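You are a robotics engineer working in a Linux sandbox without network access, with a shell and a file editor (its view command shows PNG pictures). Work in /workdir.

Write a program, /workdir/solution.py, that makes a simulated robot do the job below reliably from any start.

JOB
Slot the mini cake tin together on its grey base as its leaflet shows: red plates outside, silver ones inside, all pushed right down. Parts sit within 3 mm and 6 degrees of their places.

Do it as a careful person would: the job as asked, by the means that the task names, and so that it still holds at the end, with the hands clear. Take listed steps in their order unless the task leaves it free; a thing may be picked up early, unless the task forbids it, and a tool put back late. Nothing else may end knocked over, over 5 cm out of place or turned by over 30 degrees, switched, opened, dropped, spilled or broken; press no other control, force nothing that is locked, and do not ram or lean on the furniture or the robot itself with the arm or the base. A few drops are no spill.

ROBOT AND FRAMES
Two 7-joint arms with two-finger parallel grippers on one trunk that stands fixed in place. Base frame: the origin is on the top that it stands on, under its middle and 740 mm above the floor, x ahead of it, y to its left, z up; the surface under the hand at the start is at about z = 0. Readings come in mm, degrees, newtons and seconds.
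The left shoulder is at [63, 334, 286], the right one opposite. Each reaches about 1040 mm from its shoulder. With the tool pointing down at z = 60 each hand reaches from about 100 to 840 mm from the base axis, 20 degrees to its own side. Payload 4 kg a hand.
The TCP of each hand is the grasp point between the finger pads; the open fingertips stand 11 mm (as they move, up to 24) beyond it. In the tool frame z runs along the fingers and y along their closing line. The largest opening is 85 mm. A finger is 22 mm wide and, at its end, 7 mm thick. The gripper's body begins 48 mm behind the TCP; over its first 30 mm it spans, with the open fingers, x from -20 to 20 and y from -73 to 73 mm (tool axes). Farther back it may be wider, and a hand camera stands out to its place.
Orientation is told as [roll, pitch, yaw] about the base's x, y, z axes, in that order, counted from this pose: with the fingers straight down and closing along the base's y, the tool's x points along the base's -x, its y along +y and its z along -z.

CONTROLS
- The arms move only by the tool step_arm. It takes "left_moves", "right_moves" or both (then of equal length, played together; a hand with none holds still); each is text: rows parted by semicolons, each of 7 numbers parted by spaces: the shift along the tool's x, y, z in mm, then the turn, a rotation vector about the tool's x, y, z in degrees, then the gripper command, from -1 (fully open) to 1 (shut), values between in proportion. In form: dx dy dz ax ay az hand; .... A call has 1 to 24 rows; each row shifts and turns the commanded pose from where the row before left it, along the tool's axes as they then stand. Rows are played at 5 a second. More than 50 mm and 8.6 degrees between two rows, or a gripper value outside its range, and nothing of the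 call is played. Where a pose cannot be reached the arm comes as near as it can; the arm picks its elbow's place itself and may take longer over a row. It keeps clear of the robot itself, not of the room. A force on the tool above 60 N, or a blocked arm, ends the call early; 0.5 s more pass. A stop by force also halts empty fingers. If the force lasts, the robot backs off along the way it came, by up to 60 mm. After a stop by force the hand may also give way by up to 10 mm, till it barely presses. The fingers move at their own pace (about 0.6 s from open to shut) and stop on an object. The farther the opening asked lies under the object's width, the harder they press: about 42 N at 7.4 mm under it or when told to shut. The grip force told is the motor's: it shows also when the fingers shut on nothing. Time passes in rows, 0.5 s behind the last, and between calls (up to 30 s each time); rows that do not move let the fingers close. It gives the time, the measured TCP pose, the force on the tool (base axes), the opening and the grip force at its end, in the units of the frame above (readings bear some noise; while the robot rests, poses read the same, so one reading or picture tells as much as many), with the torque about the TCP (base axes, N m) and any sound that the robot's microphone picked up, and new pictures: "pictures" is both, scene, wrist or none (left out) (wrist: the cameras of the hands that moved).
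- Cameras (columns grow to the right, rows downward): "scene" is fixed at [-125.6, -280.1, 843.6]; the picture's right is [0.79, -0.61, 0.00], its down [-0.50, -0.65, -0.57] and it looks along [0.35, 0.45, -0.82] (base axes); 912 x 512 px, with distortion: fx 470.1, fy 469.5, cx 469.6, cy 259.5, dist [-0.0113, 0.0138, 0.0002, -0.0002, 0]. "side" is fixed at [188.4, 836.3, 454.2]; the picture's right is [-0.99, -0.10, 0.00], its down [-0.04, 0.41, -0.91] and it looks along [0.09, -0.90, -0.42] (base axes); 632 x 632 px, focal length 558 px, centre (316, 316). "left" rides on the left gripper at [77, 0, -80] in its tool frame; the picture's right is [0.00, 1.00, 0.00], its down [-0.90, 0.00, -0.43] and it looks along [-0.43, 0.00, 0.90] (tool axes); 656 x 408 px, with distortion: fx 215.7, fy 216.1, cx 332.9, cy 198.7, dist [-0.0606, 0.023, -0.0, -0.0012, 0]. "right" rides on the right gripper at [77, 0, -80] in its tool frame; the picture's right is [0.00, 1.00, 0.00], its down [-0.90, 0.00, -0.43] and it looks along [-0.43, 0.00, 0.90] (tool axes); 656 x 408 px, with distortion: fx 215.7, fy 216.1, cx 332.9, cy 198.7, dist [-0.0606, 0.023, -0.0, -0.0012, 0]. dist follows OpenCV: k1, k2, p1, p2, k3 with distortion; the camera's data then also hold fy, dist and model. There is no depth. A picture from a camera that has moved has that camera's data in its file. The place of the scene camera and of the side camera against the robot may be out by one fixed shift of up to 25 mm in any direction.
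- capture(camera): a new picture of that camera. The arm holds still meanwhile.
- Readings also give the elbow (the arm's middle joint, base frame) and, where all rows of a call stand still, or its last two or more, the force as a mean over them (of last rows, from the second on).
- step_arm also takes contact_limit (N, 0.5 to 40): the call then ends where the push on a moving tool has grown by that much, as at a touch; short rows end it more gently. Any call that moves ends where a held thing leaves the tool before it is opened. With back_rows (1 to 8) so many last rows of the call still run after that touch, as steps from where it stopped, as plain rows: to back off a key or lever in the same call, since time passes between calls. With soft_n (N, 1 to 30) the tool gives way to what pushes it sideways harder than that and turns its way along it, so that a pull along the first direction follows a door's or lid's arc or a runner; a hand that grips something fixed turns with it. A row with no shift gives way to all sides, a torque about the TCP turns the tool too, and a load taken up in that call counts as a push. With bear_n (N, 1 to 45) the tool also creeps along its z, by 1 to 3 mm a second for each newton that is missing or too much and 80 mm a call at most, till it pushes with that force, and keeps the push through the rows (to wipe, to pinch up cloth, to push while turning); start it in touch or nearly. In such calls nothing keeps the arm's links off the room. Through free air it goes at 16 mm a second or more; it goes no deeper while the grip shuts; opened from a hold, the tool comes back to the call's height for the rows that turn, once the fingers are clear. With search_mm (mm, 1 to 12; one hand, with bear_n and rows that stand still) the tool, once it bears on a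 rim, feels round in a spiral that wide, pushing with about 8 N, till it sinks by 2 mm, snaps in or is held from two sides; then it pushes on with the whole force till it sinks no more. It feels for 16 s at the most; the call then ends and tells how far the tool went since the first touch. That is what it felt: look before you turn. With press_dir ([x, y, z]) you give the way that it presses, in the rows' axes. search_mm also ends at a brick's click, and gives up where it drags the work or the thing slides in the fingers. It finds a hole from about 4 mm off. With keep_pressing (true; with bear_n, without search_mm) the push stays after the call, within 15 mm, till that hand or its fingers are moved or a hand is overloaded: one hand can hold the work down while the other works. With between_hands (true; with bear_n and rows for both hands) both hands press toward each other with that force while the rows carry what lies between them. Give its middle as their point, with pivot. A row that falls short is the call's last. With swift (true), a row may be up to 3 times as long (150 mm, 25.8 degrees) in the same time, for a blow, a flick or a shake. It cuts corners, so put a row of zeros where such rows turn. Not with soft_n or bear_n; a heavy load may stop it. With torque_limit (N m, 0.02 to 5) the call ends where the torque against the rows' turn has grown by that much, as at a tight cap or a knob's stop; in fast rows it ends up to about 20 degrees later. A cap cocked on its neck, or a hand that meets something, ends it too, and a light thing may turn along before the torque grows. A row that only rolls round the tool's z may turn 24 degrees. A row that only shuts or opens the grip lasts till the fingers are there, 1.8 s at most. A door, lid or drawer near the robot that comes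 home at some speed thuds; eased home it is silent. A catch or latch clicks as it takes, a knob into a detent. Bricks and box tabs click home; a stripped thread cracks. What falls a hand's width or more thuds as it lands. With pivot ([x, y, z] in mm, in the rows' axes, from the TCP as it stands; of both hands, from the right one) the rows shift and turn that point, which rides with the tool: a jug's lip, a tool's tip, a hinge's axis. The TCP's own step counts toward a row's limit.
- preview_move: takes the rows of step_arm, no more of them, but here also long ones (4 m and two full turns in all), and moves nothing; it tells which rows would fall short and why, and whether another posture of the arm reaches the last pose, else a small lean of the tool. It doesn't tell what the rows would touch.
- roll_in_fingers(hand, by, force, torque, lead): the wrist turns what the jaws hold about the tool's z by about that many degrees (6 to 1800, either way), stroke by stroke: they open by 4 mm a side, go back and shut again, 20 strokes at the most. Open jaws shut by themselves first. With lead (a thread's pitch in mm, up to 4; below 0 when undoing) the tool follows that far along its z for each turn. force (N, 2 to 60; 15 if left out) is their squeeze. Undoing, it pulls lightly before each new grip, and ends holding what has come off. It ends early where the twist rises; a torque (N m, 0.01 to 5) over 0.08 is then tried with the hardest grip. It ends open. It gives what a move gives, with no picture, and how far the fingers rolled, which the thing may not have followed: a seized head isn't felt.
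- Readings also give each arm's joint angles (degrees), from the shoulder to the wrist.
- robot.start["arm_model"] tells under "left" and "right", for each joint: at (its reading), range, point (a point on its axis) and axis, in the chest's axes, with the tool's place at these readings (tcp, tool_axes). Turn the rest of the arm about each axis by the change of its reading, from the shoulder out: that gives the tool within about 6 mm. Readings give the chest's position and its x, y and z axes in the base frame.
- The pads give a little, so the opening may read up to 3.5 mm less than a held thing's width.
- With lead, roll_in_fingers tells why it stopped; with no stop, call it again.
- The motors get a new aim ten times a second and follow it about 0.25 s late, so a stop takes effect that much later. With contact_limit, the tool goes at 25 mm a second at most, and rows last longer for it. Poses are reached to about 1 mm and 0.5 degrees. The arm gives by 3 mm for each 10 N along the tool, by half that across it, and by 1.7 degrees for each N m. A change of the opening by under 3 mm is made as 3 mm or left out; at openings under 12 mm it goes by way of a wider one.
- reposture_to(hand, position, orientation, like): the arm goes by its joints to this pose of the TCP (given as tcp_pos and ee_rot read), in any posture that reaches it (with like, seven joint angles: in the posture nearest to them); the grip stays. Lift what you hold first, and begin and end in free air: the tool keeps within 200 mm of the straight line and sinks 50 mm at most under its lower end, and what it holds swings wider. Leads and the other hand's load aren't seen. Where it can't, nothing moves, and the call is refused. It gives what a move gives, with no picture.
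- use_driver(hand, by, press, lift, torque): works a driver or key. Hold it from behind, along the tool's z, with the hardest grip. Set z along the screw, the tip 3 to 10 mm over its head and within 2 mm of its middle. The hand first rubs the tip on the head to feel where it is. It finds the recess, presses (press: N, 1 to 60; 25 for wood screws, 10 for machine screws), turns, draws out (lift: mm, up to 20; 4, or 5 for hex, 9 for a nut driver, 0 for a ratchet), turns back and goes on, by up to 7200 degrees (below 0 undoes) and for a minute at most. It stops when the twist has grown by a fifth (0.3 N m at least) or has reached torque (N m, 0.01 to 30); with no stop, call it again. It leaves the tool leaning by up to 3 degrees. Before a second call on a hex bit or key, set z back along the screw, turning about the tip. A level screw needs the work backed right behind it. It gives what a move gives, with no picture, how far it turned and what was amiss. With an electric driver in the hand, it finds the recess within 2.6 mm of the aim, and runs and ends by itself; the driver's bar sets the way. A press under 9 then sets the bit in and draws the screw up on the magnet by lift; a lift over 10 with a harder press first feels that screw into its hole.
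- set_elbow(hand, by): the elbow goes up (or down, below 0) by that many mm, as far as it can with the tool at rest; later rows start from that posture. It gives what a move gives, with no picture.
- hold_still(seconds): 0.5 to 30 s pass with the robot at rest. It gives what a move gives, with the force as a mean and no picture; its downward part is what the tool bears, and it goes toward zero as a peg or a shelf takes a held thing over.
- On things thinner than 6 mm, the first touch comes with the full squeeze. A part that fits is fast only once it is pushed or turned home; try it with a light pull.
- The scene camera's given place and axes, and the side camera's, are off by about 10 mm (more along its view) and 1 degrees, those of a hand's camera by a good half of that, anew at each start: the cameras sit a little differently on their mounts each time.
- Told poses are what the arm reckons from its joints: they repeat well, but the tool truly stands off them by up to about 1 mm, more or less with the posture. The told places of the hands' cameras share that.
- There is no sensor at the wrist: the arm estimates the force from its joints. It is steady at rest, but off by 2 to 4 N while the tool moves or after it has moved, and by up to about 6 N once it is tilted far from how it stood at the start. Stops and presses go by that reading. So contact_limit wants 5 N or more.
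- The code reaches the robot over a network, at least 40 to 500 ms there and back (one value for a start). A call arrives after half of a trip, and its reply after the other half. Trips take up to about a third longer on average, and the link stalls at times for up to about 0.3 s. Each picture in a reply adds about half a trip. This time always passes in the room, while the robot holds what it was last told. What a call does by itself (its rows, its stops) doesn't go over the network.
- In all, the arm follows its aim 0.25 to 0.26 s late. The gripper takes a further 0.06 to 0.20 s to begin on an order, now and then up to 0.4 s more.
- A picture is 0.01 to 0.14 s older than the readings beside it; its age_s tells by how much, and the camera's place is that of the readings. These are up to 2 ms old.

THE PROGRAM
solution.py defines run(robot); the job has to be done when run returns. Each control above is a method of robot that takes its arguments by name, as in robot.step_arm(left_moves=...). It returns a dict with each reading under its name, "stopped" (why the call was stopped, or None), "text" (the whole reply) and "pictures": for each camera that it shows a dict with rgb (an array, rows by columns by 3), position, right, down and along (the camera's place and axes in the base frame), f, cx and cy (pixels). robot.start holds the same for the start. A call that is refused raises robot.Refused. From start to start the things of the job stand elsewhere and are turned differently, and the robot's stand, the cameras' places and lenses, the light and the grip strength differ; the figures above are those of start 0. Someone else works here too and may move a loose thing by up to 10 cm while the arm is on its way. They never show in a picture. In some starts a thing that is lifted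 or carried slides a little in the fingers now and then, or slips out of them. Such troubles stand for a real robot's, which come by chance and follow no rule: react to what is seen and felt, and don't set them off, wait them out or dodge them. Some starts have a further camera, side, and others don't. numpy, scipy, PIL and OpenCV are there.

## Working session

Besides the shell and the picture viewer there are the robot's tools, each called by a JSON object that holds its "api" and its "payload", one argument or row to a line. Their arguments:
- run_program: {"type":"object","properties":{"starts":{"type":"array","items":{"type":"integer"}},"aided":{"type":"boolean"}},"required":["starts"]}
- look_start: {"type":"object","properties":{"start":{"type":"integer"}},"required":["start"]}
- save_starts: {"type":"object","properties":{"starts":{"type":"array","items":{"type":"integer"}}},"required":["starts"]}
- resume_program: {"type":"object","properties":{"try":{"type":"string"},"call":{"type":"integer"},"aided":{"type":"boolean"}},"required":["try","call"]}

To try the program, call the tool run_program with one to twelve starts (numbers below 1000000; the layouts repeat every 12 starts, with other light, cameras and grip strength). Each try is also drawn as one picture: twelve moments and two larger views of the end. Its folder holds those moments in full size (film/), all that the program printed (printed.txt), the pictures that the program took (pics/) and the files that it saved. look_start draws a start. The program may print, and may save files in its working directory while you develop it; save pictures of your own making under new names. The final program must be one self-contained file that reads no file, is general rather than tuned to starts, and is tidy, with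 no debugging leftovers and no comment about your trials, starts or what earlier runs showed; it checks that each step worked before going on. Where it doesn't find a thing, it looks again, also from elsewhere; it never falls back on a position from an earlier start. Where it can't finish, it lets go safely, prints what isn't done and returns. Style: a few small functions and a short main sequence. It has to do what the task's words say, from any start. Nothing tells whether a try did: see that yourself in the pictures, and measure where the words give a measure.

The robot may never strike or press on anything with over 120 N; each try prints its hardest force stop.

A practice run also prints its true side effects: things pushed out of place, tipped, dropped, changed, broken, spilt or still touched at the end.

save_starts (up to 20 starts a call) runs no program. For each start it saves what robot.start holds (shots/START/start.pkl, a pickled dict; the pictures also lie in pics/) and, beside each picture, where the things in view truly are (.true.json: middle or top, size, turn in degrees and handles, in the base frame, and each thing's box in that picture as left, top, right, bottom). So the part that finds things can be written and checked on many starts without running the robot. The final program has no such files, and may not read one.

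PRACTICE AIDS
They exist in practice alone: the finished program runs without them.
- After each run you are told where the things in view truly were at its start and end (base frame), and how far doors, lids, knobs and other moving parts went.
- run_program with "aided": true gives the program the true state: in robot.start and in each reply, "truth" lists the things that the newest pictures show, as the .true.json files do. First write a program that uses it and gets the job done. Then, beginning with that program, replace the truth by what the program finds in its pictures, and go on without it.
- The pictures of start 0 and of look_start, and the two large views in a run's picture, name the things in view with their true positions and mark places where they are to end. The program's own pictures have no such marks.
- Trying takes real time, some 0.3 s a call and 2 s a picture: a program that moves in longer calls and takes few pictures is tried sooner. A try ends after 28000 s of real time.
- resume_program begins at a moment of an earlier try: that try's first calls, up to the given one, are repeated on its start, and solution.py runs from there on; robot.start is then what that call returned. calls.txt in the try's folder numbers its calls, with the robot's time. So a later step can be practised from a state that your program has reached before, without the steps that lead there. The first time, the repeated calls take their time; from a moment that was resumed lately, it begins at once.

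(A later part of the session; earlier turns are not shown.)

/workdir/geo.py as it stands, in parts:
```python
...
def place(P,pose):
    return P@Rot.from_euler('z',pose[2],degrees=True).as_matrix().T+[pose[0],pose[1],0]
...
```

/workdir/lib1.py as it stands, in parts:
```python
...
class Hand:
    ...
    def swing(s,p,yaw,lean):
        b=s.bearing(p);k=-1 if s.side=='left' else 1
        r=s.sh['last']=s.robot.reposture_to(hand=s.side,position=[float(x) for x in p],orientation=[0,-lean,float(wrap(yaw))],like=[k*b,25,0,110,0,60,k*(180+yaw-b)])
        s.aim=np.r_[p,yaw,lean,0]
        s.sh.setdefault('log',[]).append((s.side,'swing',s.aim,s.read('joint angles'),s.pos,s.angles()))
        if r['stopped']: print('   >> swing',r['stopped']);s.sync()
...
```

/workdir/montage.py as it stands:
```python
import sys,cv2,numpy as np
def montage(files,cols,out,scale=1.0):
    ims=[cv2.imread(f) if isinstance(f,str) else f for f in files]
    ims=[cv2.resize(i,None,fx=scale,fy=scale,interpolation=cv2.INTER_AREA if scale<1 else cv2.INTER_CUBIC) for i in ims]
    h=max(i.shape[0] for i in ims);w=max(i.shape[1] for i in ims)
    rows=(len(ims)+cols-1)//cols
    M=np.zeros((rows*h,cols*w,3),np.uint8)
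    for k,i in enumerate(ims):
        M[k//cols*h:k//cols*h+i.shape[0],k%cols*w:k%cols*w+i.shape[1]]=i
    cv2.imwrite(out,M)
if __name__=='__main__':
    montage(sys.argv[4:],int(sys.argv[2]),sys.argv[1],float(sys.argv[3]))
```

{"api": "run_program", "payload": {
  "starts": [7,8,9,10,11,12,13,15],
  "aided": true
}}

```text
start 7: the program ran to its end; ended at 294 s after 175 calls; force stops 0; side effects: none; picture: runs/007_start7/film.png
truly, at the start (base frame, mm): cake tin base middle [276.0, 76.0, 13.0], turned 27.0 degrees; long tin side middle [278.0, 376.0, 32.0], turned -2.0 degrees; long tin divider middle [279.0, 410.0, 32.0], turned -2.0 degrees; long tin divider middle [275.0, 308.0, 32.0], turned -2.0 degrees; long tin side middle [277.0, 342.0, 32.0], turned -2.0 degrees; short tin side middle [276.0, -179.0, 32.0], turned 15.0 degrees; short tin divider middle [293.0, -245.0, 32.0], turned 15.0 degrees; short tin divider middle [267.0, -147.0, 32.0], turned 15.0 degrees; short tin divider middle [284.0, -212.0, 32.0], turned 15.0 degrees; short tin side middle [258.0, -114.0, 32.0], turned 15.0 degrees; mini cake tin leaflet middle [590.0, 86.0, 133.0], turned -91.0 degrees; short plate rack middle [276.0, -179.0, 12.0], turned 15.0 degrees; pusher middle [320.0, -345.0, 42.0], turned -90.0 degrees; long plate rack middle [277.0, 359.0, 12.0], turned -2.0 degrees; pusher middle [321.0, -416.0, 42.0], turned -90.0 degrees; pusher block middle [320.0, -380.0, 16.0], turned -90.0 degrees
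truly, at the end (base frame, mm): cake tin base middle [276.0, 76.0, 13.0], turned 27.0 degrees; long tin side middle [310.0, 10.0, 28.0], turned 27.0 degrees; long tin divider middle [288.0, 54.0, 28.0], turned 27.0 degrees; long tin divider middle [265.0, 99.0, 28.0], turned 27.0 degrees; long tin side middle [242.0, 143.0, 28.0], turned 27.0 degrees; short tin side middle [366.0, 122.0, 28.0], turned 117.0 degrees; short tin divider middle [277.0, 77.0, 28.0], turned 117.0 degrees; short tin divider middle [232.0, 54.0, 28.0], turned 117.0 degrees; short tin divider middle [321.0, 99.0, 28.0], turned 117.0 degrees; short tin side middle [187.0, 31.0, 28.0], turned 117.0 degrees; pusher middle [320.0, -345.0, 42.0], turned -90.0 degrees; pusher middle [321.0, -416.0, 42.0], turned -90.0 degrees; pusher block middle [320.0, -380.0, 16.0], turned -90.0 degrees; long plate rack middle [277.0, 359.0, 12.0], turned -2.0 degrees; push pop tube middle [230.0, -335.0, 33.0], turned -90.0 degrees; short plate rack middle [276.0, -180.0, 12.0], turned 15.0 degrees
slide long tin side 75 over [-0.5 -0.6 -4.3] 0
slide short tin divider -50 lifted [ 0.3 -0.3 -4.2] 0
done

start 8: the program ran to its end; ended at 274 s after 175 calls; force stops 0; side effects: none; picture: runs/007_start8/film.png
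truly, at the start (base frame, mm): cake tin base middle [317.0, 65.0, 13.0], turned -84.0 degrees; long tin side middle [292.0, 353.0, 32.0], turned 0.0 degrees; long tin divider middle [292.0, 387.0, 32.0], turned 0.0 degrees; long tin divider middle [293.0, 285.0, 32.0], turned 0.0 degrees; long tin side middle [293.0, 319.0, 32.0], turned 0.0 degrees; short tin side middle [379.0, -206.0, 32.0], turned 15.0 degrees; short tin divider middle [397.0, -271.0, 32.0], turned 15.0 degrees; short tin divider middle [370.0, -173.0, 32.0], turned 15.0 degrees; short tin divider middle [388.0, -238.0, 32.0], turned 15.0 degrees; short tin side middle [361.0, -140.0, 32.0], turned 15.0 degrees; short plate rack middle [379.0, -206.0, 12.0], turned 15.0 degrees; mini cake tin leaflet middle [563.0, 157.0, 133.0], turned -89.0 degrees; pusher middle [320.0, -345.0, 42.0], turned -90.0 degrees; long plate rack middle [293.0, 336.0, 12.0], turned 0.0 degrees; pusher middle [321.0, -416.0, 42.0], turned -90.0 degrees; pusher block middle [320.0, -380.0, 16.0], turned -90.0 degrees
truly, at the end (base frame, mm): cake tin base middle [317.0, 65.0, 13.0], turned -84.0 degrees; long tin side middle [243.0, 57.0, 28.0], turned -84.0 degrees; long tin divider middle [292.0, 62.0, 28.0], turned -84.0 degrees; long tin divider middle [342.0, 67.0, 28.0], turned -84.0 degrees; long tin side middle [392.0, 73.0, 28.0], turned -84.0 degrees; short tin side middle [328.0, -35.0, 28.0], turned 6.0 degrees; short tin divider middle [318.0, 65.0, 28.0], turned 6.0 degrees; short tin divider middle [313.0, 115.0, 28.0], turned 6.0 degrees; short tin divider middle [323.0, 15.0, 28.0], turned 6.0 degrees; short tin side middle [307.0, 164.0, 28.0], turned 6.0 degrees; pusher middle [320.0, -345.0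, 42.0], turned -90.0 degrees; pusher middle [321.0, -416.0, 42.0], turned -90.0 degrees; short plate rack middle [379.0, -207.0, 12.0], turned 15.0 degrees; long plate rack middle [292.0, 336.0, 12.0], turned 0.0 degrees; pusher block middle [320.0, -380.0, 16.0], turned -90.0 degrees; push pop tube middle [230.0, -335.0, 33.0], turned -90.0 degrees
slide short tin divider 50 lifted [ 0.4  0.7 -5.4] 0
done

start 9: the program ran to its end; ended at 273 s after 175 calls; force stops 0; side effects: none; picture: runs/007_start9/film.png
truly, at the start (base frame, mm): cake tin base middle [303.0, 55.0, 13.0], turned -90.0 degrees; long tin side middle [329.0, 308.0, 32.0], turned -22.0 degrees; long tin divider middle [341.0, 339.0, 32.0], turned -22.0 degrees; long tin divider middle [303.0, 244.0, 32.0], turned -22.0 degrees; long tin side middle [316.0, 276.0, 32.0], turned -22.0 degrees; short tin side middle [226.0, -200.0, 32.0], turned 17.0 degrees; short tin divider middle [246.0, -265.0, 32.0], turned 17.0 degrees; short tin divider middle [215.0, -168.0, 32.0], turned 17.0 degrees; short tin divider middle [236.0, -233.0, 32.0], turned 17.0 degrees; short tin side middle [205.0, -135.0, 32.0], turned 17.0 degrees; mini cake tin leaflet middle [567.0, 40.0, 133.0], turned -90.0 degrees; long plate rack middle [322.0, 292.0, 12.0], turned -22.0 degrees; short plate rack middle [226.0, -200.0, 12.0], turned 17.0 degrees; pusher middle [270.0, -395.0, 42.0], turned -90.0 degrees
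truly, at the end (base frame, mm): cake tin base middle [303.0, 55.0, 13.0], turned -90.0 degrees; long tin side middle [228.0, 55.0, 28.0], turned -90.0 degrees; long tin divider middle [278.0, 55.0, 28.0], turned -90.0 degrees; long tin divider middle [328.0, 55.0, 28.0], turned -90.0 degrees; long tin side middle [378.0, 55.0, 28.0], turned -90.0 degrees; short tin side middle [303.0, -45.0, 28.0], turned 0.0 degrees; short tin divider middle [303.0, 55.0, 28.0], turned 0.0 degrees; short tin divider middle [302.0, 105.0, 28.0], turned 0.0 degrees; short tin divider middle [303.0, 5.0, 28.0], turned 0.0 degrees; short tin side middle [303.0, 155.0, 28.0], turned 0.0 degrees; long plate rack middle [322.0, 292.0, 12.0], turned -22.0 degrees; pusher middle [270.0, -395.0, 42.0], turned -90.0 degrees; short plate rack middle [226.0, -200.0, 12.0], turned 17.0 degrees; pusher middle [271.0, -466.0, 42.0], turned -90.0 degrees; pusher block middle [270.0, -430.0, 16.0], turned -90.0 degrees; push pop tube middle [180.0, -385.0, 33.0], turned -90.0 degrees
done

start 10: the program ran to its end; ended at 297 s after 175 calls; force stops 0; side effects: none; picture: runs/007_start10/film.png
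truly, at the start (base frame, mm): cake tin base middle [295.0, 15.0, 13.0], turned -83.0 degrees; long tin side middle [234.0, 278.0, 32.0], turned -16.0 degrees; long tin divider middle [243.0, 311.0, 32.0], turned -16.0 degrees; long tin divider middle [215.0, 213.0, 32.0], turned -16.0 degrees; long tin side middle [225.0, 245.0, 32.0], turned -16.0 degrees; short tin side middle [345.0, -253.0, 32.0], turned -12.0 degrees; short tin divider middle [331.0, -319.0, 32.0], turned -12.0 degrees; short tin divider middle [352.0, -219.0, 32.0], turned -12.0 degrees; short tin divider middle [338.0, -286.0, 32.0], turned -12.0 degrees; short tin side middle [359.0, -186.0, 32.0], turned -12.0 degrees; short plate rack middle [345.0, -253.0, 12.0], turned -12.0 degrees; pusher middle [270.0, -395.0, 42.0], turned -90.0 degrees; mini cake tin leaflet middle [560.0, 64.0, 133.0], turned -88.0 degrees; pusher middle [271.0, -466.0, 42.0], turned -90.0 degrees; push pop leaflet middle [519.0, -630.0, 133.0], turned -90.0 degrees; pusher block middle [270.0, -430.0, 16.0], turned -90.0 degrees
truly, at the end (base frame, mm): cake tin base middle [295.0, 15.0, 13.0], turned -83.0 degrees; long tin side middle [221.0, 6.0, 28.0], turned -83.0 degrees; long tin divider middle [270.0, 12.0, 28.0], turned -83.0 degrees; long tin divider middle [320.0, 18.0, 28.0], turned -83.0 degrees; long tin side middle [370.0, 24.0, 28.0], turned -83.0 degrees; short tin side middle [308.0, -85.0, 28.0], turned 7.0 degrees; short tin divider middle [295.0, 14.0, 28.0], turned 7.0 degrees; short tin divider middle [290.0, 64.0, 28.0], turned 7.0 degrees; short tin divider middle [302.0, -35.0, 28.0], turned 7.0 degrees; short tin side middle [284.0, 114.0, 28.0], turned 7.0 degrees; short plate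 rack middle [345.0, -253.0, 12.0], turned -12.0 degrees; pusher middle [270.0, -395.0, 42.0], turned -90.0 degrees; long plate rack middle [229.0, 262.0, 12.0], turned -16.0 degrees; pusher middle [271.0, -466.0, 42.0], turned -90.0 degrees; pusher block middle [270.0, -430.0, 16.0], turned -90.0 degrees; push pop tube middle [180.0, -385.0, 33.0], turned -90.0 degrees
done

start 11: the program ran to its end; ended at 266 s after 175 calls; force stops 0; side effects: none; picture: runs/007_start11/film.png
truly, at the start (base frame, mm): cake tin base middle [238.0, 25.0, 13.0], turned -83.0 degrees; long tin side middle [265.0, 297.0, 32.0], turned -21.0 degrees; long tin divider middle [278.0, 329.0, 32.0], turned -21.0 degrees; long tin divider middle [241.0, 234.0, 32.0], turned -21.0 degrees; long tin side middle [253.0, 265.0, 32.0], turned -21.0 degrees; short tin side middle [291.0, -230.0, 32.0], turned -14.0 degrees; short tin divider middle [274.0, -296.0, 32.0], turned -14.0 degrees; short tin divider middle [299.0, -197.0, 32.0], turned -14.0 degrees; short tin divider middle [282.0, -263.0, 32.0], turned -14.0 degrees; short tin side middle [307.0, -164.0, 32.0], turned -14.0 degrees; mini cake tin leaflet middle [516.0, -35.0, 133.0], turned -90.0 degrees; short plate rack middle [291.0, -230.0, 12.0], turned -14.0 degrees; pusher middle [270.0, -395.0, 42.0], turned -90.0 degrees; long plate rack middle [259.0, 281.0, 12.0], turned -21.0 degrees; pusher block middle [270.0, -430.0, 16.0], turned -90.0 degrees; pusher middle [271.0, -466.0, 42.0], turned -90.0 degrees
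truly, at the end (base frame, mm): cake tin base middle [238.0, 25.0, 13.0], turned -83.0 degrees; long tin side middle [164.0, 16.0, 28.0], turned -83.0 degrees; long tin divider middle [214.0, 22.0, 28.0], turned -83.0 degrees; long tin divider middle [263.0, 28.0, 28.0], turned -83.0 degrees; long tin side middle [313.0, 33.0, 28.0], turned -83.0 degrees; short tin side middle [251.0, -75.0, 28.0], turned 7.0 degrees; short tin divider middle [239.0, 25.0, 28.0], turned 7.0 degrees; short tin divider middle [233.0, 74.0, 28.0], turned 7.0 degrees; short tin divider middle [245.0, -25.0, 28.0], turned 7.0 degrees; short tin side middle [227.0, 124.0, 28.0], turned 7.0 degrees; pusher middle [270.0, -395.0, 42.0], turned -90.0 degrees; short plate rack middle [291.0, -230.0, 12.0], turned -14.0 degrees; long plate rack middle [259.0, 281.0, 12.0], turned -21.0 degrees; pusher middle [271.0, -466.0, 42.0], turned -90.0 degrees; pusher block middle [270.0, -430.0, 16.0], turned -90.0 degrees; push pop tube middle [180.0, -385.0, 33.0], turned -90.0 degrees
done

start 12: the program ran to its end; ended at 311 s after 175 calls; force stops 0; side effects: none; picture: runs/007_start12/film.png
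truly, at the start (base frame, mm): cake tin base middle [293.0, 81.0, 13.0], turned -13.0 degrees; long tin side middle [258.0, 324.0, 32.0], turned 20.0 degrees; long tin divider middle [246.0, 356.0, 32.0], turned 20.0 degrees; long tin divider middle [281.0, 260.0, 32.0], turned 20.0 degrees; long tin side middle [269.0, 292.0, 32.0], turned 20.0 degrees; short tin side middle [267.0, -188.0, 32.0], turned -24.0 degrees; short tin divider middle [239.0, -250.0, 32.0], turned -24.0 degrees; short tin divider middle [281.0, -157.0, 32.0], turned -24.0 degrees; short tin divider middle [253.0, -219.0, 32.0], turned -24.0 degrees; short tin side middle [295.0, -126.0, 32.0], turned -24.0 degrees; short plate rack middle [267.0, -188.0, 12.0], turned -24.0 degrees; pusher middle [320.0, -345.0, 42.0], turned -90.0 degrees; mini cake tin leaflet middle [602.0, 195.0, 133.0], turned -94.0 degrees; pusher middle [321.0, -416.0, 42.0], turned -90.0 degrees; pusher block middle [320.0, -380.0, 16.0], turned -90.0 degrees; push pop tube middle [230.0, -335.0, 33.0], turned -90.0 degrees
truly, at the end (base frame, mm): cake tin base middle [293.0, 81.0, 13.0], turned -13.0 degrees; long tin side middle [276.0, 8.0, 28.0], turned -13.0 degrees; long tin divider middle [287.0, 57.0, 28.0], turned -13.0 degrees; long tin divider middle [298.0, 105.0, 28.0], turned -13.0 degrees; long tin side middle [309.0, 154.0, 28.0], turned -13.0 degrees; short tin side middle [390.0, 59.0, 28.0], turned 77.0 degrees; short tin divider middle [293.0, 81.0, 28.0], turned 77.0 degrees; short tin divider middle [244.0, 92.0, 28.0], turned 77.0 degrees; short tin divider middle [342.0, 70.0, 28.0], turned 77.0 degrees; short tin side middle [195.0, 104.0, 28.0], turned 77.0 degrees; pusher middle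 [320.0, -345.0, 42.0], turned -90.0 degrees; pusher middle [321.0, -416.0, 42.0], turned -90.0 degrees; pusher block middle [320.0, -380.0, 16.0], turned -90.0 degrees; long plate rack middle [263.0, 308.0, 12.0], turned 20.0 degrees; push pop tube middle [230.0, -335.0, 33.0], turned -90.0 degrees; short plate rack middle [266.0, -189.0, 12.0], turned -24.0 degrees
done

start 13: the program ran to its end; ended at 253 s after 175 calls; force stops 0; side effects: none; picture: runs/007_start13/film.png
truly, at the start (base frame, mm): cake tin base middle [290.0, 12.0, 13.0], turned -86.0 degrees; long tin side middle [290.0, 267.0, 32.0], turned -3.0 degrees; long tin divider middle [292.0, 301.0, 32.0], turned -3.0 degrees; long tin divider middle [286.0, 199.0, 32.0], turned -3.0 degrees; long tin side middle [288.0, 233.0, 32.0], turned -3.0 degrees; short tin side middle [236.0, -225.0, 32.0], turned -2.0 degrees; short tin divider middle [234.0, -293.0, 32.0], turned -2.0 degrees; short tin divider middle [238.0, -191.0, 32.0], turned -2.0 degrees; short tin divider middle [235.0, -259.0, 32.0], turned -2.0 degrees; short tin side middle [239.0, -157.0, 32.0], turned -2.0 degrees; mini cake tin leaflet middle [572.0, 101.0, 133.0], turned -96.0 degrees; long plate rack middle [289.0, 250.0, 12.0], turned -3.0 degrees; pusher middle [320.0, -395.0, 42.0], turned -90.0 degrees; pusher middle [321.0, -466.0, 42.0], turned -90.0 degrees; pusher block middle [320.0, -430.0, 16.0], turned -90.0 degrees; short plate rack middle [236.0, -225.0, 12.0], turned -2.0 degrees
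truly, at the end (base frame, mm): cake tin base middle [290.0, 12.0, 13.0], turned -86.0 degrees; long tin side middle [215.0, 8.0, 28.0], turned -86.0 degrees; long tin divider middle [265.0, 11.0, 28.0], turned -86.0 degrees; long tin divider middle [315.0, 14.0, 28.0], turned -86.0 degrees; long tin side middle [365.0, 17.0, 28.0], turned -86.0 degrees; short tin side middle [298.0, -88.0, 28.0], turned 4.0 degrees; short tin divider middle [290.0, 12.0, 28.0], turned 4.0 degrees; short tin divider middle [287.0, 62.0, 28.0], turned 4.0 degrees; short tin divider middle [294.0, -38.0, 28.0], turned 4.0 degrees; short tin side middle [284.0, 112.0, 28.0], turned 3.0 degrees; pusher middle [320.0, -395.0, 42.0], turned -90.0 degrees; long plate rack middle [289.0, 250.0, 12.0], turned -3.0 degrees; pusher middle [321.0, -466.0, 42.0], turned -90.0 degrees; short plate rack middle [236.0, -225.0, 12.0], turned -2.0 degrees; pusher block middle [320.0, -430.0, 16.0], turned -90.0 degrees; push pop tube middle [230.0, -385.0, 33.0], turned -90.0 degrees
slide long tin divider -25 lifted [ 0.3 -0.1 -3.2] 0
slide long tin side -75 hover [-1.  -0.3 -5.6] 0
slide long tin side 75 over [-0.7 -0.2 -2.4] 0
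slide short tin side 100 over [-0.8  0.1 -4.3] 0
done

start 15: the program ran to its end; ended at 283 s after 175 calls; force stops 0; side effects: none; picture: runs/007_start15/film.png
truly, at the start (base frame, mm): cake tin base middle [318.0, 40.0, 13.0], turned 177.0 degrees; long tin side middle [340.0, 271.0, 32.0], turned -4.0 degrees; long tin divider middle [343.0, 305.0, 32.0], turned -4.0 degrees; long tin divider middle [336.0, 203.0, 32.0], turned -4.0 degrees; long tin side middle [338.0, 237.0, 32.0], turned -4.0 degrees; short tin side middle [383.0, -189.0, 32.0], turned -8.0 degrees; short tin divider middle [373.0, -257.0, 32.0], turned -8.0 degrees; short tin divider middle [388.0, -156.0, 32.0], turned -8.0 degrees; short tin divider middle [378.0, -223.0, 32.0], turned -8.0 degrees; short tin side middle [393.0, -122.0, 32.0], turned -8.0 degrees; short plate rack middle [383.0, -189.0, 12.0], turned -8.0 degrees; pusher middle [320.0, -345.0, 42.0], turned -90.0 degrees; mini cake tin leaflet middle [608.0, 30.0, 133.0], turned -89.0 degrees; long plate rack middle [339.0, 254.0, 12.0], turned -4.0 degrees; pusher middle [321.0, -416.0, 42.0], turned -90.0 degrees; pusher block middle [320.0, -380.0, 16.0], turned -90.0 degrees
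truly, at the end (base frame, mm): cake tin base middle [318.0, 40.0, 13.0], turned 177.0 degrees; long tin side middle [322.0, 115.0, 28.0], turned -3.0 degrees; long tin divider middle [319.0, 65.0, 28.0], turned -3.0 degrees; long tin divider middle [317.0, 15.0, 28.0], turned -3.0 degrees; long tin side middle [314.0, -35.0, 28.0], turned -3.0 degrees; short tin side middle [218.0, 45.0, 28.0], turned 87.0 degrees; short tin divider middle [318.0, 40.0, 28.0], turned 87.0 degrees; short tin divider middle [368.0, 38.0, 28.0], turned 87.0 degrees; short tin divider middle [268.0, 43.0, 28.0], turned 87.0 degrees; short tin side middle [417.0, 35.0, 28.0], turned 87.0 degrees; pusher middle [320.0, -345.0, 42.0], turned -90.0 degrees; pusher middle [321.0, -416.0, 42.0], turned -90.0 degrees; long plate rack middle [339.0, 254.0, 12.0], turned -4.0 degrees; short plate rack middle [383.0, -189.0, 12.0], turned -8.0 degrees; pusher block middle [320.0, -380.0, 16.0], turned -90.0 degrees; push pop tube middle [230.0, -335.0, 33.0], turned -90.0 degrees
done
```

```bash
cd /workdir
cat > vis.py <<'E'
import cv2
import numpy as np
from scipy.spatial.transform import Rotation

UP = np.array([0.0, 0.0, 1.0])
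HEIGHT, FLOOR, RACK_FLOOR, RACK_PITCH = 48, 4, 8, 34


def frame(x=0, y=0, z=0, yaw=0):
    pose = np.eye(4)
    pose[:3, :3] = Rotation.from_euler("z", yaw, degrees=True).as_matrix()
    pose[:3, 3] = x, y, z
    return pose


def nudge(step):
    pose = frame(*step[:3])
    pose[:3, :3] = Rotation.from_rotvec(step[3:], degrees=True).as_matrix()
    return pose


def apply(pose, points):
    return points @ pose[:3, :3].T + pose[:3, 3]


def yaw_of(pose):
    return np.degrees(np.arctan2(pose[1, 0], pose[0, 0]))


class Shape:
    """Points along a part's edges, their directions, and boxes that block the view."""

    def __init__(self, lines, boxes):
        points, ways = [], []
        for line in lines:
            for a, b in zip(np.array(line, float), np.array(line[1:], float)):
                length = np.linalg.norm(b - a)
                count = int(np.ceil(length / (3 if length < 30 else 5)))
                points += [a + (b - a) * (i + 0.5) / count for i in range(count)]
                ways += [(b - a) / length] * count
        self.points, self.ways = np.array(points), np.array(ways)
        self.boxes = np.sort(np.array(boxes, float), axis=1) + np.array([[0.2], [-0.2]])


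def spans(middles, gap, half):
    """The stretches of -half..half that are left between gaps."""
    cuts = [-half] + [m + side * gap for m in middles for side in (-1, 1)] + [half]
    return list(zip(cuts[::2], cuts[1::2]))


def block_lines(x0, x1, y0, y1, z0, z1):
    corners = [(x0, y0), (x1, y0), (x1, y1), (x0, y1)]
    return ([[(x, y, z1) for x, y in corners + corners[:1]]]
            + [[(x, y, z0), (x, y, z1)] for x, y in corners])


def base_shape():
    lines = [[(-111, y, FLOOR), (111, y, FLOOR)] for y in (-93, 93)]
    boxes = []
    for s in (-1, 1):
        lines += [[(s * 124.5, -93, 0), (s * 124.5, -93, 26), (s * 124.5, 93, 26), (s * 124.5, 93, 0)]]
        lines += [[(s * 111, y, FLOOR), (s * 111, y, 22)] for y in (-93, 93)]
        boxes.append([(s * 123, -93, 0), (s * 124.5, 93, 26)])
        for a, b in spans((-75, -25, 25, 75), 4, 93):
            lines += block_lines(s * 111, s * 121, a, b, FLOOR, 22)[:1]
            boxes.append([(s * 111, a, 0), (s * 124.5, b, 22)])
    return Shape(lines, boxes)


def plate_shape(length, slots, mouth):
    """A plate about its middle; its slots open upward (mouth 1) or downward (-1)."""
    x, z = length / 2, mouth * HEIGHT / 2
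    outline = [(-x, -z), (-x, z)]
    for s in slots:
        outline += [(s - 4.5, z), (s - 1.4, z * 0.8), (s - 1.4, 0), (s + 1.4, 0), (s + 1.4, z * 0.8), (s + 4.5, z)]
    outline += [(x, z), (x, -z), (-x, -z)]
    return Shape([[(u, y, v) for u, v in outline] for y in (-1, 1)], [[(-x, -1, -z), (x, 1, z)]])


def rack_shape(length, places):
    x, y = length / 2, max(places) + 16
    lines, boxes = block_lines(-x, x, -y, y, 0, RACK_FLOOR), [[(-x, -y, 0), (x, y, RACK_FLOOR)]]
    for s in (-1, 1):
        for a, b in spans(places, 1.5, y):
            lines += block_lines(s * (x - 17), s * (x - 3), a, b, RACK_FLOOR, 24)
            boxes.append([(s * (x - 17), a, 0), (s * (x - 3), b, 24)])
    return Shape(lines, boxes)


class Shot:
    """A picture of a hand camera; mounts holds each camera's correction against its told place."""

    def __init__(self, picture, side, mounts, opening, holding=False):
        self.data, self.side, self.mounts, self.opening, self.holding = picture, side, mounts, opening, holding
        self.image = cv2.GaussianBlur(np.sqrt(picture["rgb"].astype(np.float32) * 255), (0, 0), 0.6)
        self.told = frame(*picture["position"])
        self.told[:3, :3] = Rotation.from_matrix(
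            np.transpose([picture["right"], picture["down"], picture["along"]])).as_matrix()

    @property
    def pose(self):
        return self.told @ self.mounts[self.side]

    def pixels(self, points):
        d, local = self.data, apply(np.linalg.inv(self.pose), points)
        x, y = np.moveaxis(local[..., :2] / np.maximum(local[..., 2:], 1), -1, 0)
        k1, k2, p1, p2, k3 = d["dist"]
        r = x * x + y * y
        gain = 1 + r * (k1 + r * (k2 + r * k3))
        return np.stack([d["f"] * (x * gain + 2 * p1 * x * y + p2 * (r + 2 * x * x)) + d["cx"] - 0.5,
                         d["fy"] * (y * gain + 2 * p2 * x * y + p1 * (r + 2 * y * y)) + d["cy"] - 0.5], -1)

    def clear(self, pixels):
        """Which pixels lie in the picture and off the hand and its load."""
        column, row = pixels[..., 0], pixels[..., 1]
        across = abs(column - self.data["cx"])
        inside = (column > 4) & (column < self.image.shape[1] - 5) & (row > 4) & (row < 272)
        fingers = (row > 208) & (abs(across - 1.1 * self.opening) < 45)
        return inside & ~fingers & ~(self.holding & (across < 25))

    def edges(self, pixels, normals, reach):
        """Offset along each normal to the best edge within reach, and that edge's strength."""
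        steps = np.arange(-reach - 1, reach + 1.1, 0.5)
        line = pixels[:, None] + steps[:, None] * normals[:, None]
        beside = (normals[:, ::-1] * [1, -1])[:, None]
        colour = np.mean([cv2.remap(self.image, (line + k * beside).astype(np.float32), None, cv2.INTER_CUBIC)
                          for k in (-1.2, 0, 1.2)], axis=0)
        slope = np.linalg.norm(colour[:, 2:] - colour[:, :-2], axis=2)
        before, here, after, steps = slope[:, :-2], slope[:, 1:-1], slope[:, 2:], steps[2:-2]
        merit = ((here >= before) & (here > after)) * np.sqrt(here) * np.exp(-0.85 * (steps / reach) ** 2)
        best = np.arange(len(pixels)), merit.argmax(1)
        a, b, c = before[best], here[best], after[best]
        return steps[best[1]] + 0.25 * (a - c) / np.minimum(a - 2 * b + c, -1e-6), b * (merit[best] > 0)


def gather(parts):
    """Edge points and directions of (shape, pose) pairs in their common frame."""
    return (np.concatenate([apply(pose, shape.points) for shape, pose in parts]),
            np.concatenate([shape.ways @ pose[:3, :3].T for shape, pose in parts]))


def hidden(eye, points, parts):
    blocked = np.zeros(len(points), bool)
    for shape, pose in parts:
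        back = np.linalg.inv(pose)
        start = apply(back, eye)
        ray = (apply(back, points) - start + 1e-9)[:, None]
        low, high = (shape.boxes[:, 0] - start) / ray, (shape.boxes[:, 1] - start) / ray
        enter, leave = np.minimum(low, high).max(2), np.maximum(low, high).min(2)
        blocked |= ((enter < leave) & (enter < 1) & (leave > 0)).any(1)
    return blocked


def placed(parts, pose):
    return [(shape, pose @ within) for shape, within in parts]


def match(shot, parts, others, reach):
    """For each edge point in view: its place, pixels per mm across the edge, offset to the picture's edge, trust."""
    points, ways = gather(parts)
    keep = shot.clear(shot.pixels(points))
    keep[keep] = ~hidden(shot.pose[:3, 3], points[keep], parts + others)
    points, ways = points[keep], ways[keep]
    if not len(points):
        return points, points, np.zeros(0), np.zeros(0)
    pixels = shot.pixels(points)
    rates = (shot.pixels(points[:, None] + 0.1 * np.eye(3)) - pixels[:, None]) / 0.1
    along = np.einsum("ni,nij->nj", ways, rates)
    normals = along[:, ::-1] * [1, -1] / (np.linalg.norm(along, axis=1, keepdims=True) + 1e-9)
    offset, strength = shot.edges(pixels, normals, reach)
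    return points, np.einsum("nij,nj->ni", rates, normals), offset, np.clip(strength / 4 - 0.5, 0, 1)


def leverage(pose, points, rates):
    """Pixels by which edges shift per mm and per degree of a nudge of this frame."""
    turn = np.radians(np.cross(points - pose[:3, 3], rates))
    return np.hstack([rates @ pose[:3, :3], turn @ pose[:3, :3]])


FLAT = (20, 20, 0, 0, 0, 10)
MOUNT = (5, 5, 5, 0.7, 0.7, 0.7)


def fit(parts, pose, shots, play=FLAT, others=(), reaches=(8, 5, 3, 2, 1.5, 1.5), mount_play=(0,) * 6):
    """Moves pose, within its play, until the parts' edges lie on those in the shots.

    With mount_play the mount of the shots' camera is corrected as well."""
    play, total = np.r_[play, mount_play], np.zeros(12)
    for reach in reaches:
        found = [(shot, *match(shot, placed(parts, pose), list(others), reach)) for shot in shots]
        slopes = play * np.vstack([np.hstack([leverage(pose, points, rates), -leverage(shot.pose, points, rates)])
                                   for shot, points, rates, _, _ in found])
        offset, trust = (np.concatenate([f[i] for f in found]) for i in (3, 4))
        step = np.zeros(12)
        for _ in range(6):
            weight = trust / (1 + ((offset - slopes @ step) / (reach / 3)) ** 2)
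            step = np.linalg.solve(slopes.T @ (weight[:, None] * slopes) + np.eye(12),
                                   slopes.T @ (weight * offset) - total)
        total += step
        pose = pose @ nudge((step * play)[:6])
        shots[0].mounts[shots[0].side] = shots[0].mounts[shots[0].side] @ nudge((step * play)[6:])
    return pose


def support(parts, pose, shots, others=()):
    """The share of the edges in view that the shots bear out."""
    found = [match(shot, placed(parts, pose), list(others), 3) for shot in shots]
    agree = np.concatenate([trust * (abs(offset) < 1) for _, _, offset, trust in found])
    return agree.sum() / (len(agree) + 20)


CELL = 4
GRID = np.stack(np.meshgrid(np.arange(-120, 760, CELL / 2), np.arange(-680, 760, CELL / 2), indexing="ij"), -1)


def edge_maps(shots, height):
    """How clearly the shots show an edge at this height, for each cell of the table and 18 directions."""
    maps = 0
    for shot in shots:
        pixels = shot.pixels(np.dstack([GRID, np.full(GRID.shape[:2], height)])).clip(-9, 9999)
        plan = cv2.remap(shot.image, pixels.astype(np.float32), None, cv2.INTER_LINEAR)
        gx, gy = cv2.Sobel(plan, -1, 0, 1) / 8, cv2.Sobel(plan, -1, 1, 0) / 8
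        xx, yy, xy = (gx * gx).sum(2), (gy * gy).sum(2), (gx * gy).sum(2)
        size = np.sqrt(xx + yy)
        size = shot.clear(pixels) * size / (size + 5)
        bins = np.round(np.arctan2(-2 * xy, yy - xx) / np.radians(20))
        layers = [size * (abs((bins - i + 9) % 18 - 9) <= 1) for i in range(18)]
        maps = np.maximum(maps, [cv2.dilate(layer, np.ones((3, 3)))[::2, ::2] for layer in layers])
    return maps


def guesses(parts, shots, count=6, rim=40):
    """The best few poses on the table, by how well the parts' level edges meet edges in the shots."""
    points, ways = gather(parts)
    level = (abs(ways[:, 2]) < 0.1) & ~hidden(1e4 * UP, points, parts)
    points, ways = (a[level][::max(1, level.sum() // 160)] for a in (points, ways))
    heights = np.round(points[:, 2] / 4) * 4
    maps = {height: edge_maps(shots, height) for height in set(heights)}
    rows, columns = np.array(GRID.shape[:2]) // 2 - 2 * rim
    yaws = np.arange(0, 360, 2)
    score = np.zeros((len(yaws), rows, columns), np.float32)
    for total, yaw in zip(score, yaws):
        cells = np.round(apply(frame(yaw=yaw), points)[:, :2] / CELL).astype(int) + rim
        bins = np.round((np.degrees(np.arctan2(ways[:, 1], ways[:, 0])) + yaw) / 10).astype(int) % 18
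        for (i, j), way, height in zip(cells, bins, heights):
            total += maps[height][way, i:i + rows, j:j + columns]
    for _ in range(count):
        k, i, j = np.unravel_index(score.argmax(), score.shape)
        yield frame(*GRID[2 * (i + rim), 2 * (j + rim)], 0, yaws[k])
        score[np.arange(k - 5, k + 6) % len(yaws), max(i - 3, 0):i + 4, max(j - 3, 0):j + 4] = 0
E
cat > dv.py <<'E'
from vis import *
import pickle,glob
from montage import montage
np.set_printoptions(precision=2,suppress=True,linewidth=200)
BASE=base_shape();LONG=plate_shape(240,(-100,-50,0,50,100),1);SHORT=plate_shape(174,(-75,-25,25,75),-1)
LP=(-51,-17,17,51);SP=(-68,-34,0,34,68)
LR=rack_shape(130,LP);SR=rack_shape(120,SP)
def load(run):
    P=pickle.load(open(run+'/ex.pkl','rb'));m={'left':np.eye(4),'right':np.eye(4)}
    S=[Shot(p,p['side'],m,p['w'],0.5<p['w']<4) for p in P]
    return S,m
def true(S,name):
    for s in S:
        for t in s.data['truth']:
            if t['name']==name: return frame(*t['centre'][:2],0,t['yaw'])
def err(a,b):
    d=np.linalg.inv(b)@a;return np.array([d[0,3],d[1,3],(yaw_of(d)+90)%180-90])
def vec(m): return np.r_[m[:3,3],Rotation.from_matrix(m[:3,:3]).as_rotvec(degrees=True)]
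def draw(s,parts,others=(),S=3,crop=True,gam=.6):
    im=cv2.resize((255*(s.data['rgb'][...,::-1]/255.)**gam).astype(np.uint8),None,fx=S,fy=S,interpolation=cv2.INTER_CUBIC)
    P,_,o,t=match(s,parts,list(others),3);uv=(s.pixels(P)+.5)*S-.5
    for p,a,b in zip(uv,o,t): cv2.circle(im,tuple(np.round(p*8).astype(int)),9,(0,255,0) if abs(a)<1 and b>.5 else (255,0,255),-1,cv2.LINE_AA,3)
    if crop and len(uv):
        a=np.maximum(uv.min(0)-25,0).astype(int);b=(uv.max(0)+25).astype(int);im=im[a[1]:b[1],a[0]:b[0]]
    return im
RUNS=sorted(glob.glob('runs/00[67]_*'),key=lambda r:int(r.split('start')[1]))
E
cat > t1.py <<'E'
from dv import *
import time
for r in RUNS:
    S,m=load(r);T=true(S,'cake tin base');t=time.time();out=[]
    s1=[s for s in S if s.data['tag']=='s1']
    parts=[(BASE,np.eye(4))]
    G=[fit(parts,g,s1[:1]) for g in guesses(parts,s1)];sc=[support(parts,g,s1[:1]) for g in G]
    g=G[int(np.argmax(sc))];print(r[5:],np.array(sc),err(g,T),round(time.time()-t,1))
    for side in m:
        c=[s for s in S if s.side==side and s.data['tag'] in('cal','s1')]
        p=fit(parts,g,c,reaches=(12,8,6,4,3,2,1.5,1.5),mount_play=MOUNT)
        print('    ',err(p,T),vec(m[side]),np.array([support(parts,p,[s]) for s in c]))
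    pickle.dump((m,p),open(r+'/cal.pkl','wb'))
E
python3 t1.py
```

```text
006_start2 [0.82 0.82 0.54 0.53 0.34 0.34] [ 2.88  3.19 -0.19] 1.6
     [-0.18 -0.97  0.16] [-0.4  -1.48 -0.66  0.11  0.46 -0.14] [0.82 0.92 0.85 0.9 ]
     [-1.43  0.57  0.22] [-4.99  6.29  2.55  0.12  0.27  0.34] [0.72 0.87 0.82 0.83]
006_start4 [0.48 0.48 0.49 0.49 0.32 0.32] [-23.57   4.76  -0.29] 1.5
     [-16.28  -1.04   0.31] [-2.17  3.63  4.63  0.19 -0.22 -0.19] [0.48 0.56 0.46 0.53]
     [-17.56   0.07  -0.15] [ 3.86 -0.93  2.93 -0.69 -0.32 -0.1 ] [0.35 0.66 0.27 0.39]
006_start5 [0.66 0.66 0.36 0.52 0.4  0.33] [ 3.95  4.09 -0.91] 1.5
     [ 1.21  0.79 -0.64] [ 4.34  0.72  3.24 -0.07 -0.29  0.27] [0.76 0.93 0.79 0.78]
     [ 3.16  2.29 -0.68] [ 7.38  5.3   4.46 -0.05 -0.2   0.18] [0.54 0.52 0.46 0.51]
006_start6 [0.53 0.53 0.56 0.41 0.42 0.44] [-9.8  10.76  0.41] 1.5
     [-5.72  3.59  0.79] [-0.61 -6.09  3.41 -0.76 -0.13 -0.56] [0.48 0.48 0.3  0.4 ]
     [-3.97 -0.08 -0.93] [-3.2  -0.04  0.86 -0.15 -0.45  0.99] [0.83 0.35 0.36 0.53]
007_start7 [0.83 0.83 0.62 0.62 0.36 0.36] [ 8.72 -2.06 -0.59] 1.5
     [ 0.64 -0.13  0.01] [-1.8   5.94  1.59 -0.31  0.18 -0.27] [0.83 0.93 0.93 0.91]
     [ 6.6  -0.13  0.13] [-0.44 -1.47  2.85  0.3  -0.01  0.12] [0.51 0.47 0.51 0.57]
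007_start8 [0.45 0.45 0.56 0.51 0.51 0.42] [11.72  5.25  0.19] 1.5
     [3.11 3.44 0.08] [-4.44  3.38  6.36  0.43  0.05 -0.11] [0.49 0.58 0.27 0.51]
     [10.69  0.89  0.27] [-1.29 -0.11  0.74 -0.07  0.93 -0.7 ] [0.65 0.52 0.35 0.39]
007_start9 [0.72 0.72 0.49 0.49 0.43 0.43] [-3.96  5.56  0.5 ] 1.5
     [-0.36 -0.64  0.14] [3.13 3.77 4.62 0.1  0.18 0.49] [0.74 0.87 0.75 0.84]
     [-0.72 -0.54  0.25] [-0.56 -1.45  5.47 -0.4  -0.39  0.3 ] [0.77 0.93 0.88 0.92]
007_start10 [0.8  0.8  0.45 0.58 0.48 0.53] [-4.93  0.51 -0.09] 1.4
     [-0.03  0.59 -0.14] [ 5.06  1.48 -1.3   0.31 -0.1  -0.04] [0.82 0.93 0.83 0.9 ]
     [-0.1   0.68 -0.02] [ 2.15 -5.06 -7.71 -0.39 -0.23  0.13] [0.75 0.91 0.84 0.92]
007_start11 [0.44 0.55 0.75 0.75 0.36 0.32] [-8.21  4.74  0.86] 1.4
     [-0.97 -0.44  0.09] [-1.41  4.29 -6.49  0.3  -0.06  0.26] [0.87 0.94 0.85 0.88]
     [-0.75  0.04  0.11] [-5.6   1.61 -2.72 -0.11  0.65 -0.12] [0.58 0.91 0.69 0.89]
007_start12 [0.59 0.59 0.38 0.38 0.36 0.35] [ 2.18 -7.75  0.82] 1.5
     [-0.6   0.32  0.32] [ 0.94 -2.22  7.79  0.23 -0.45  0.21] [0.8  0.93 0.9  0.89]
     [0.66 0.73 0.22] [ 2.11  0.25 -6.39 -0.24  0.22  0.49] [0.75 0.94 0.85 0.84]
007_start13 [0.7  0.7  0.51 0.51 0.46 0.38] [ 6.12 -4.    0.17] 1.5
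     [0.97 0.4  0.02] [-1.4  -2.77  2.45  0.13  0.1  -0.  ] [0.87 0.94 0.88 0.91]
     [-0.35 -0.05  0.06] [  0.06  -1.14 -10.98  -0.14  -0.21   0.28] [0.77 0.92 0.89 0.93]
007_start15 [0.64 0.64 0.45 0.44 0.31 0.3 ] [ 8.97 -6.2  -0.08] 1.7
     [ 2.03  0.36 -0.11] [ 2.04 -4.58 -6.97  0.02  0.03  0.11] [0.83 0.86 0.92 0.87]
     [ 1.34 -0.18 -0.24] [ 2.27  2.82  3.55 -0.28  0.14  0.78] [0.87 0.94 0.84 0.82]
```

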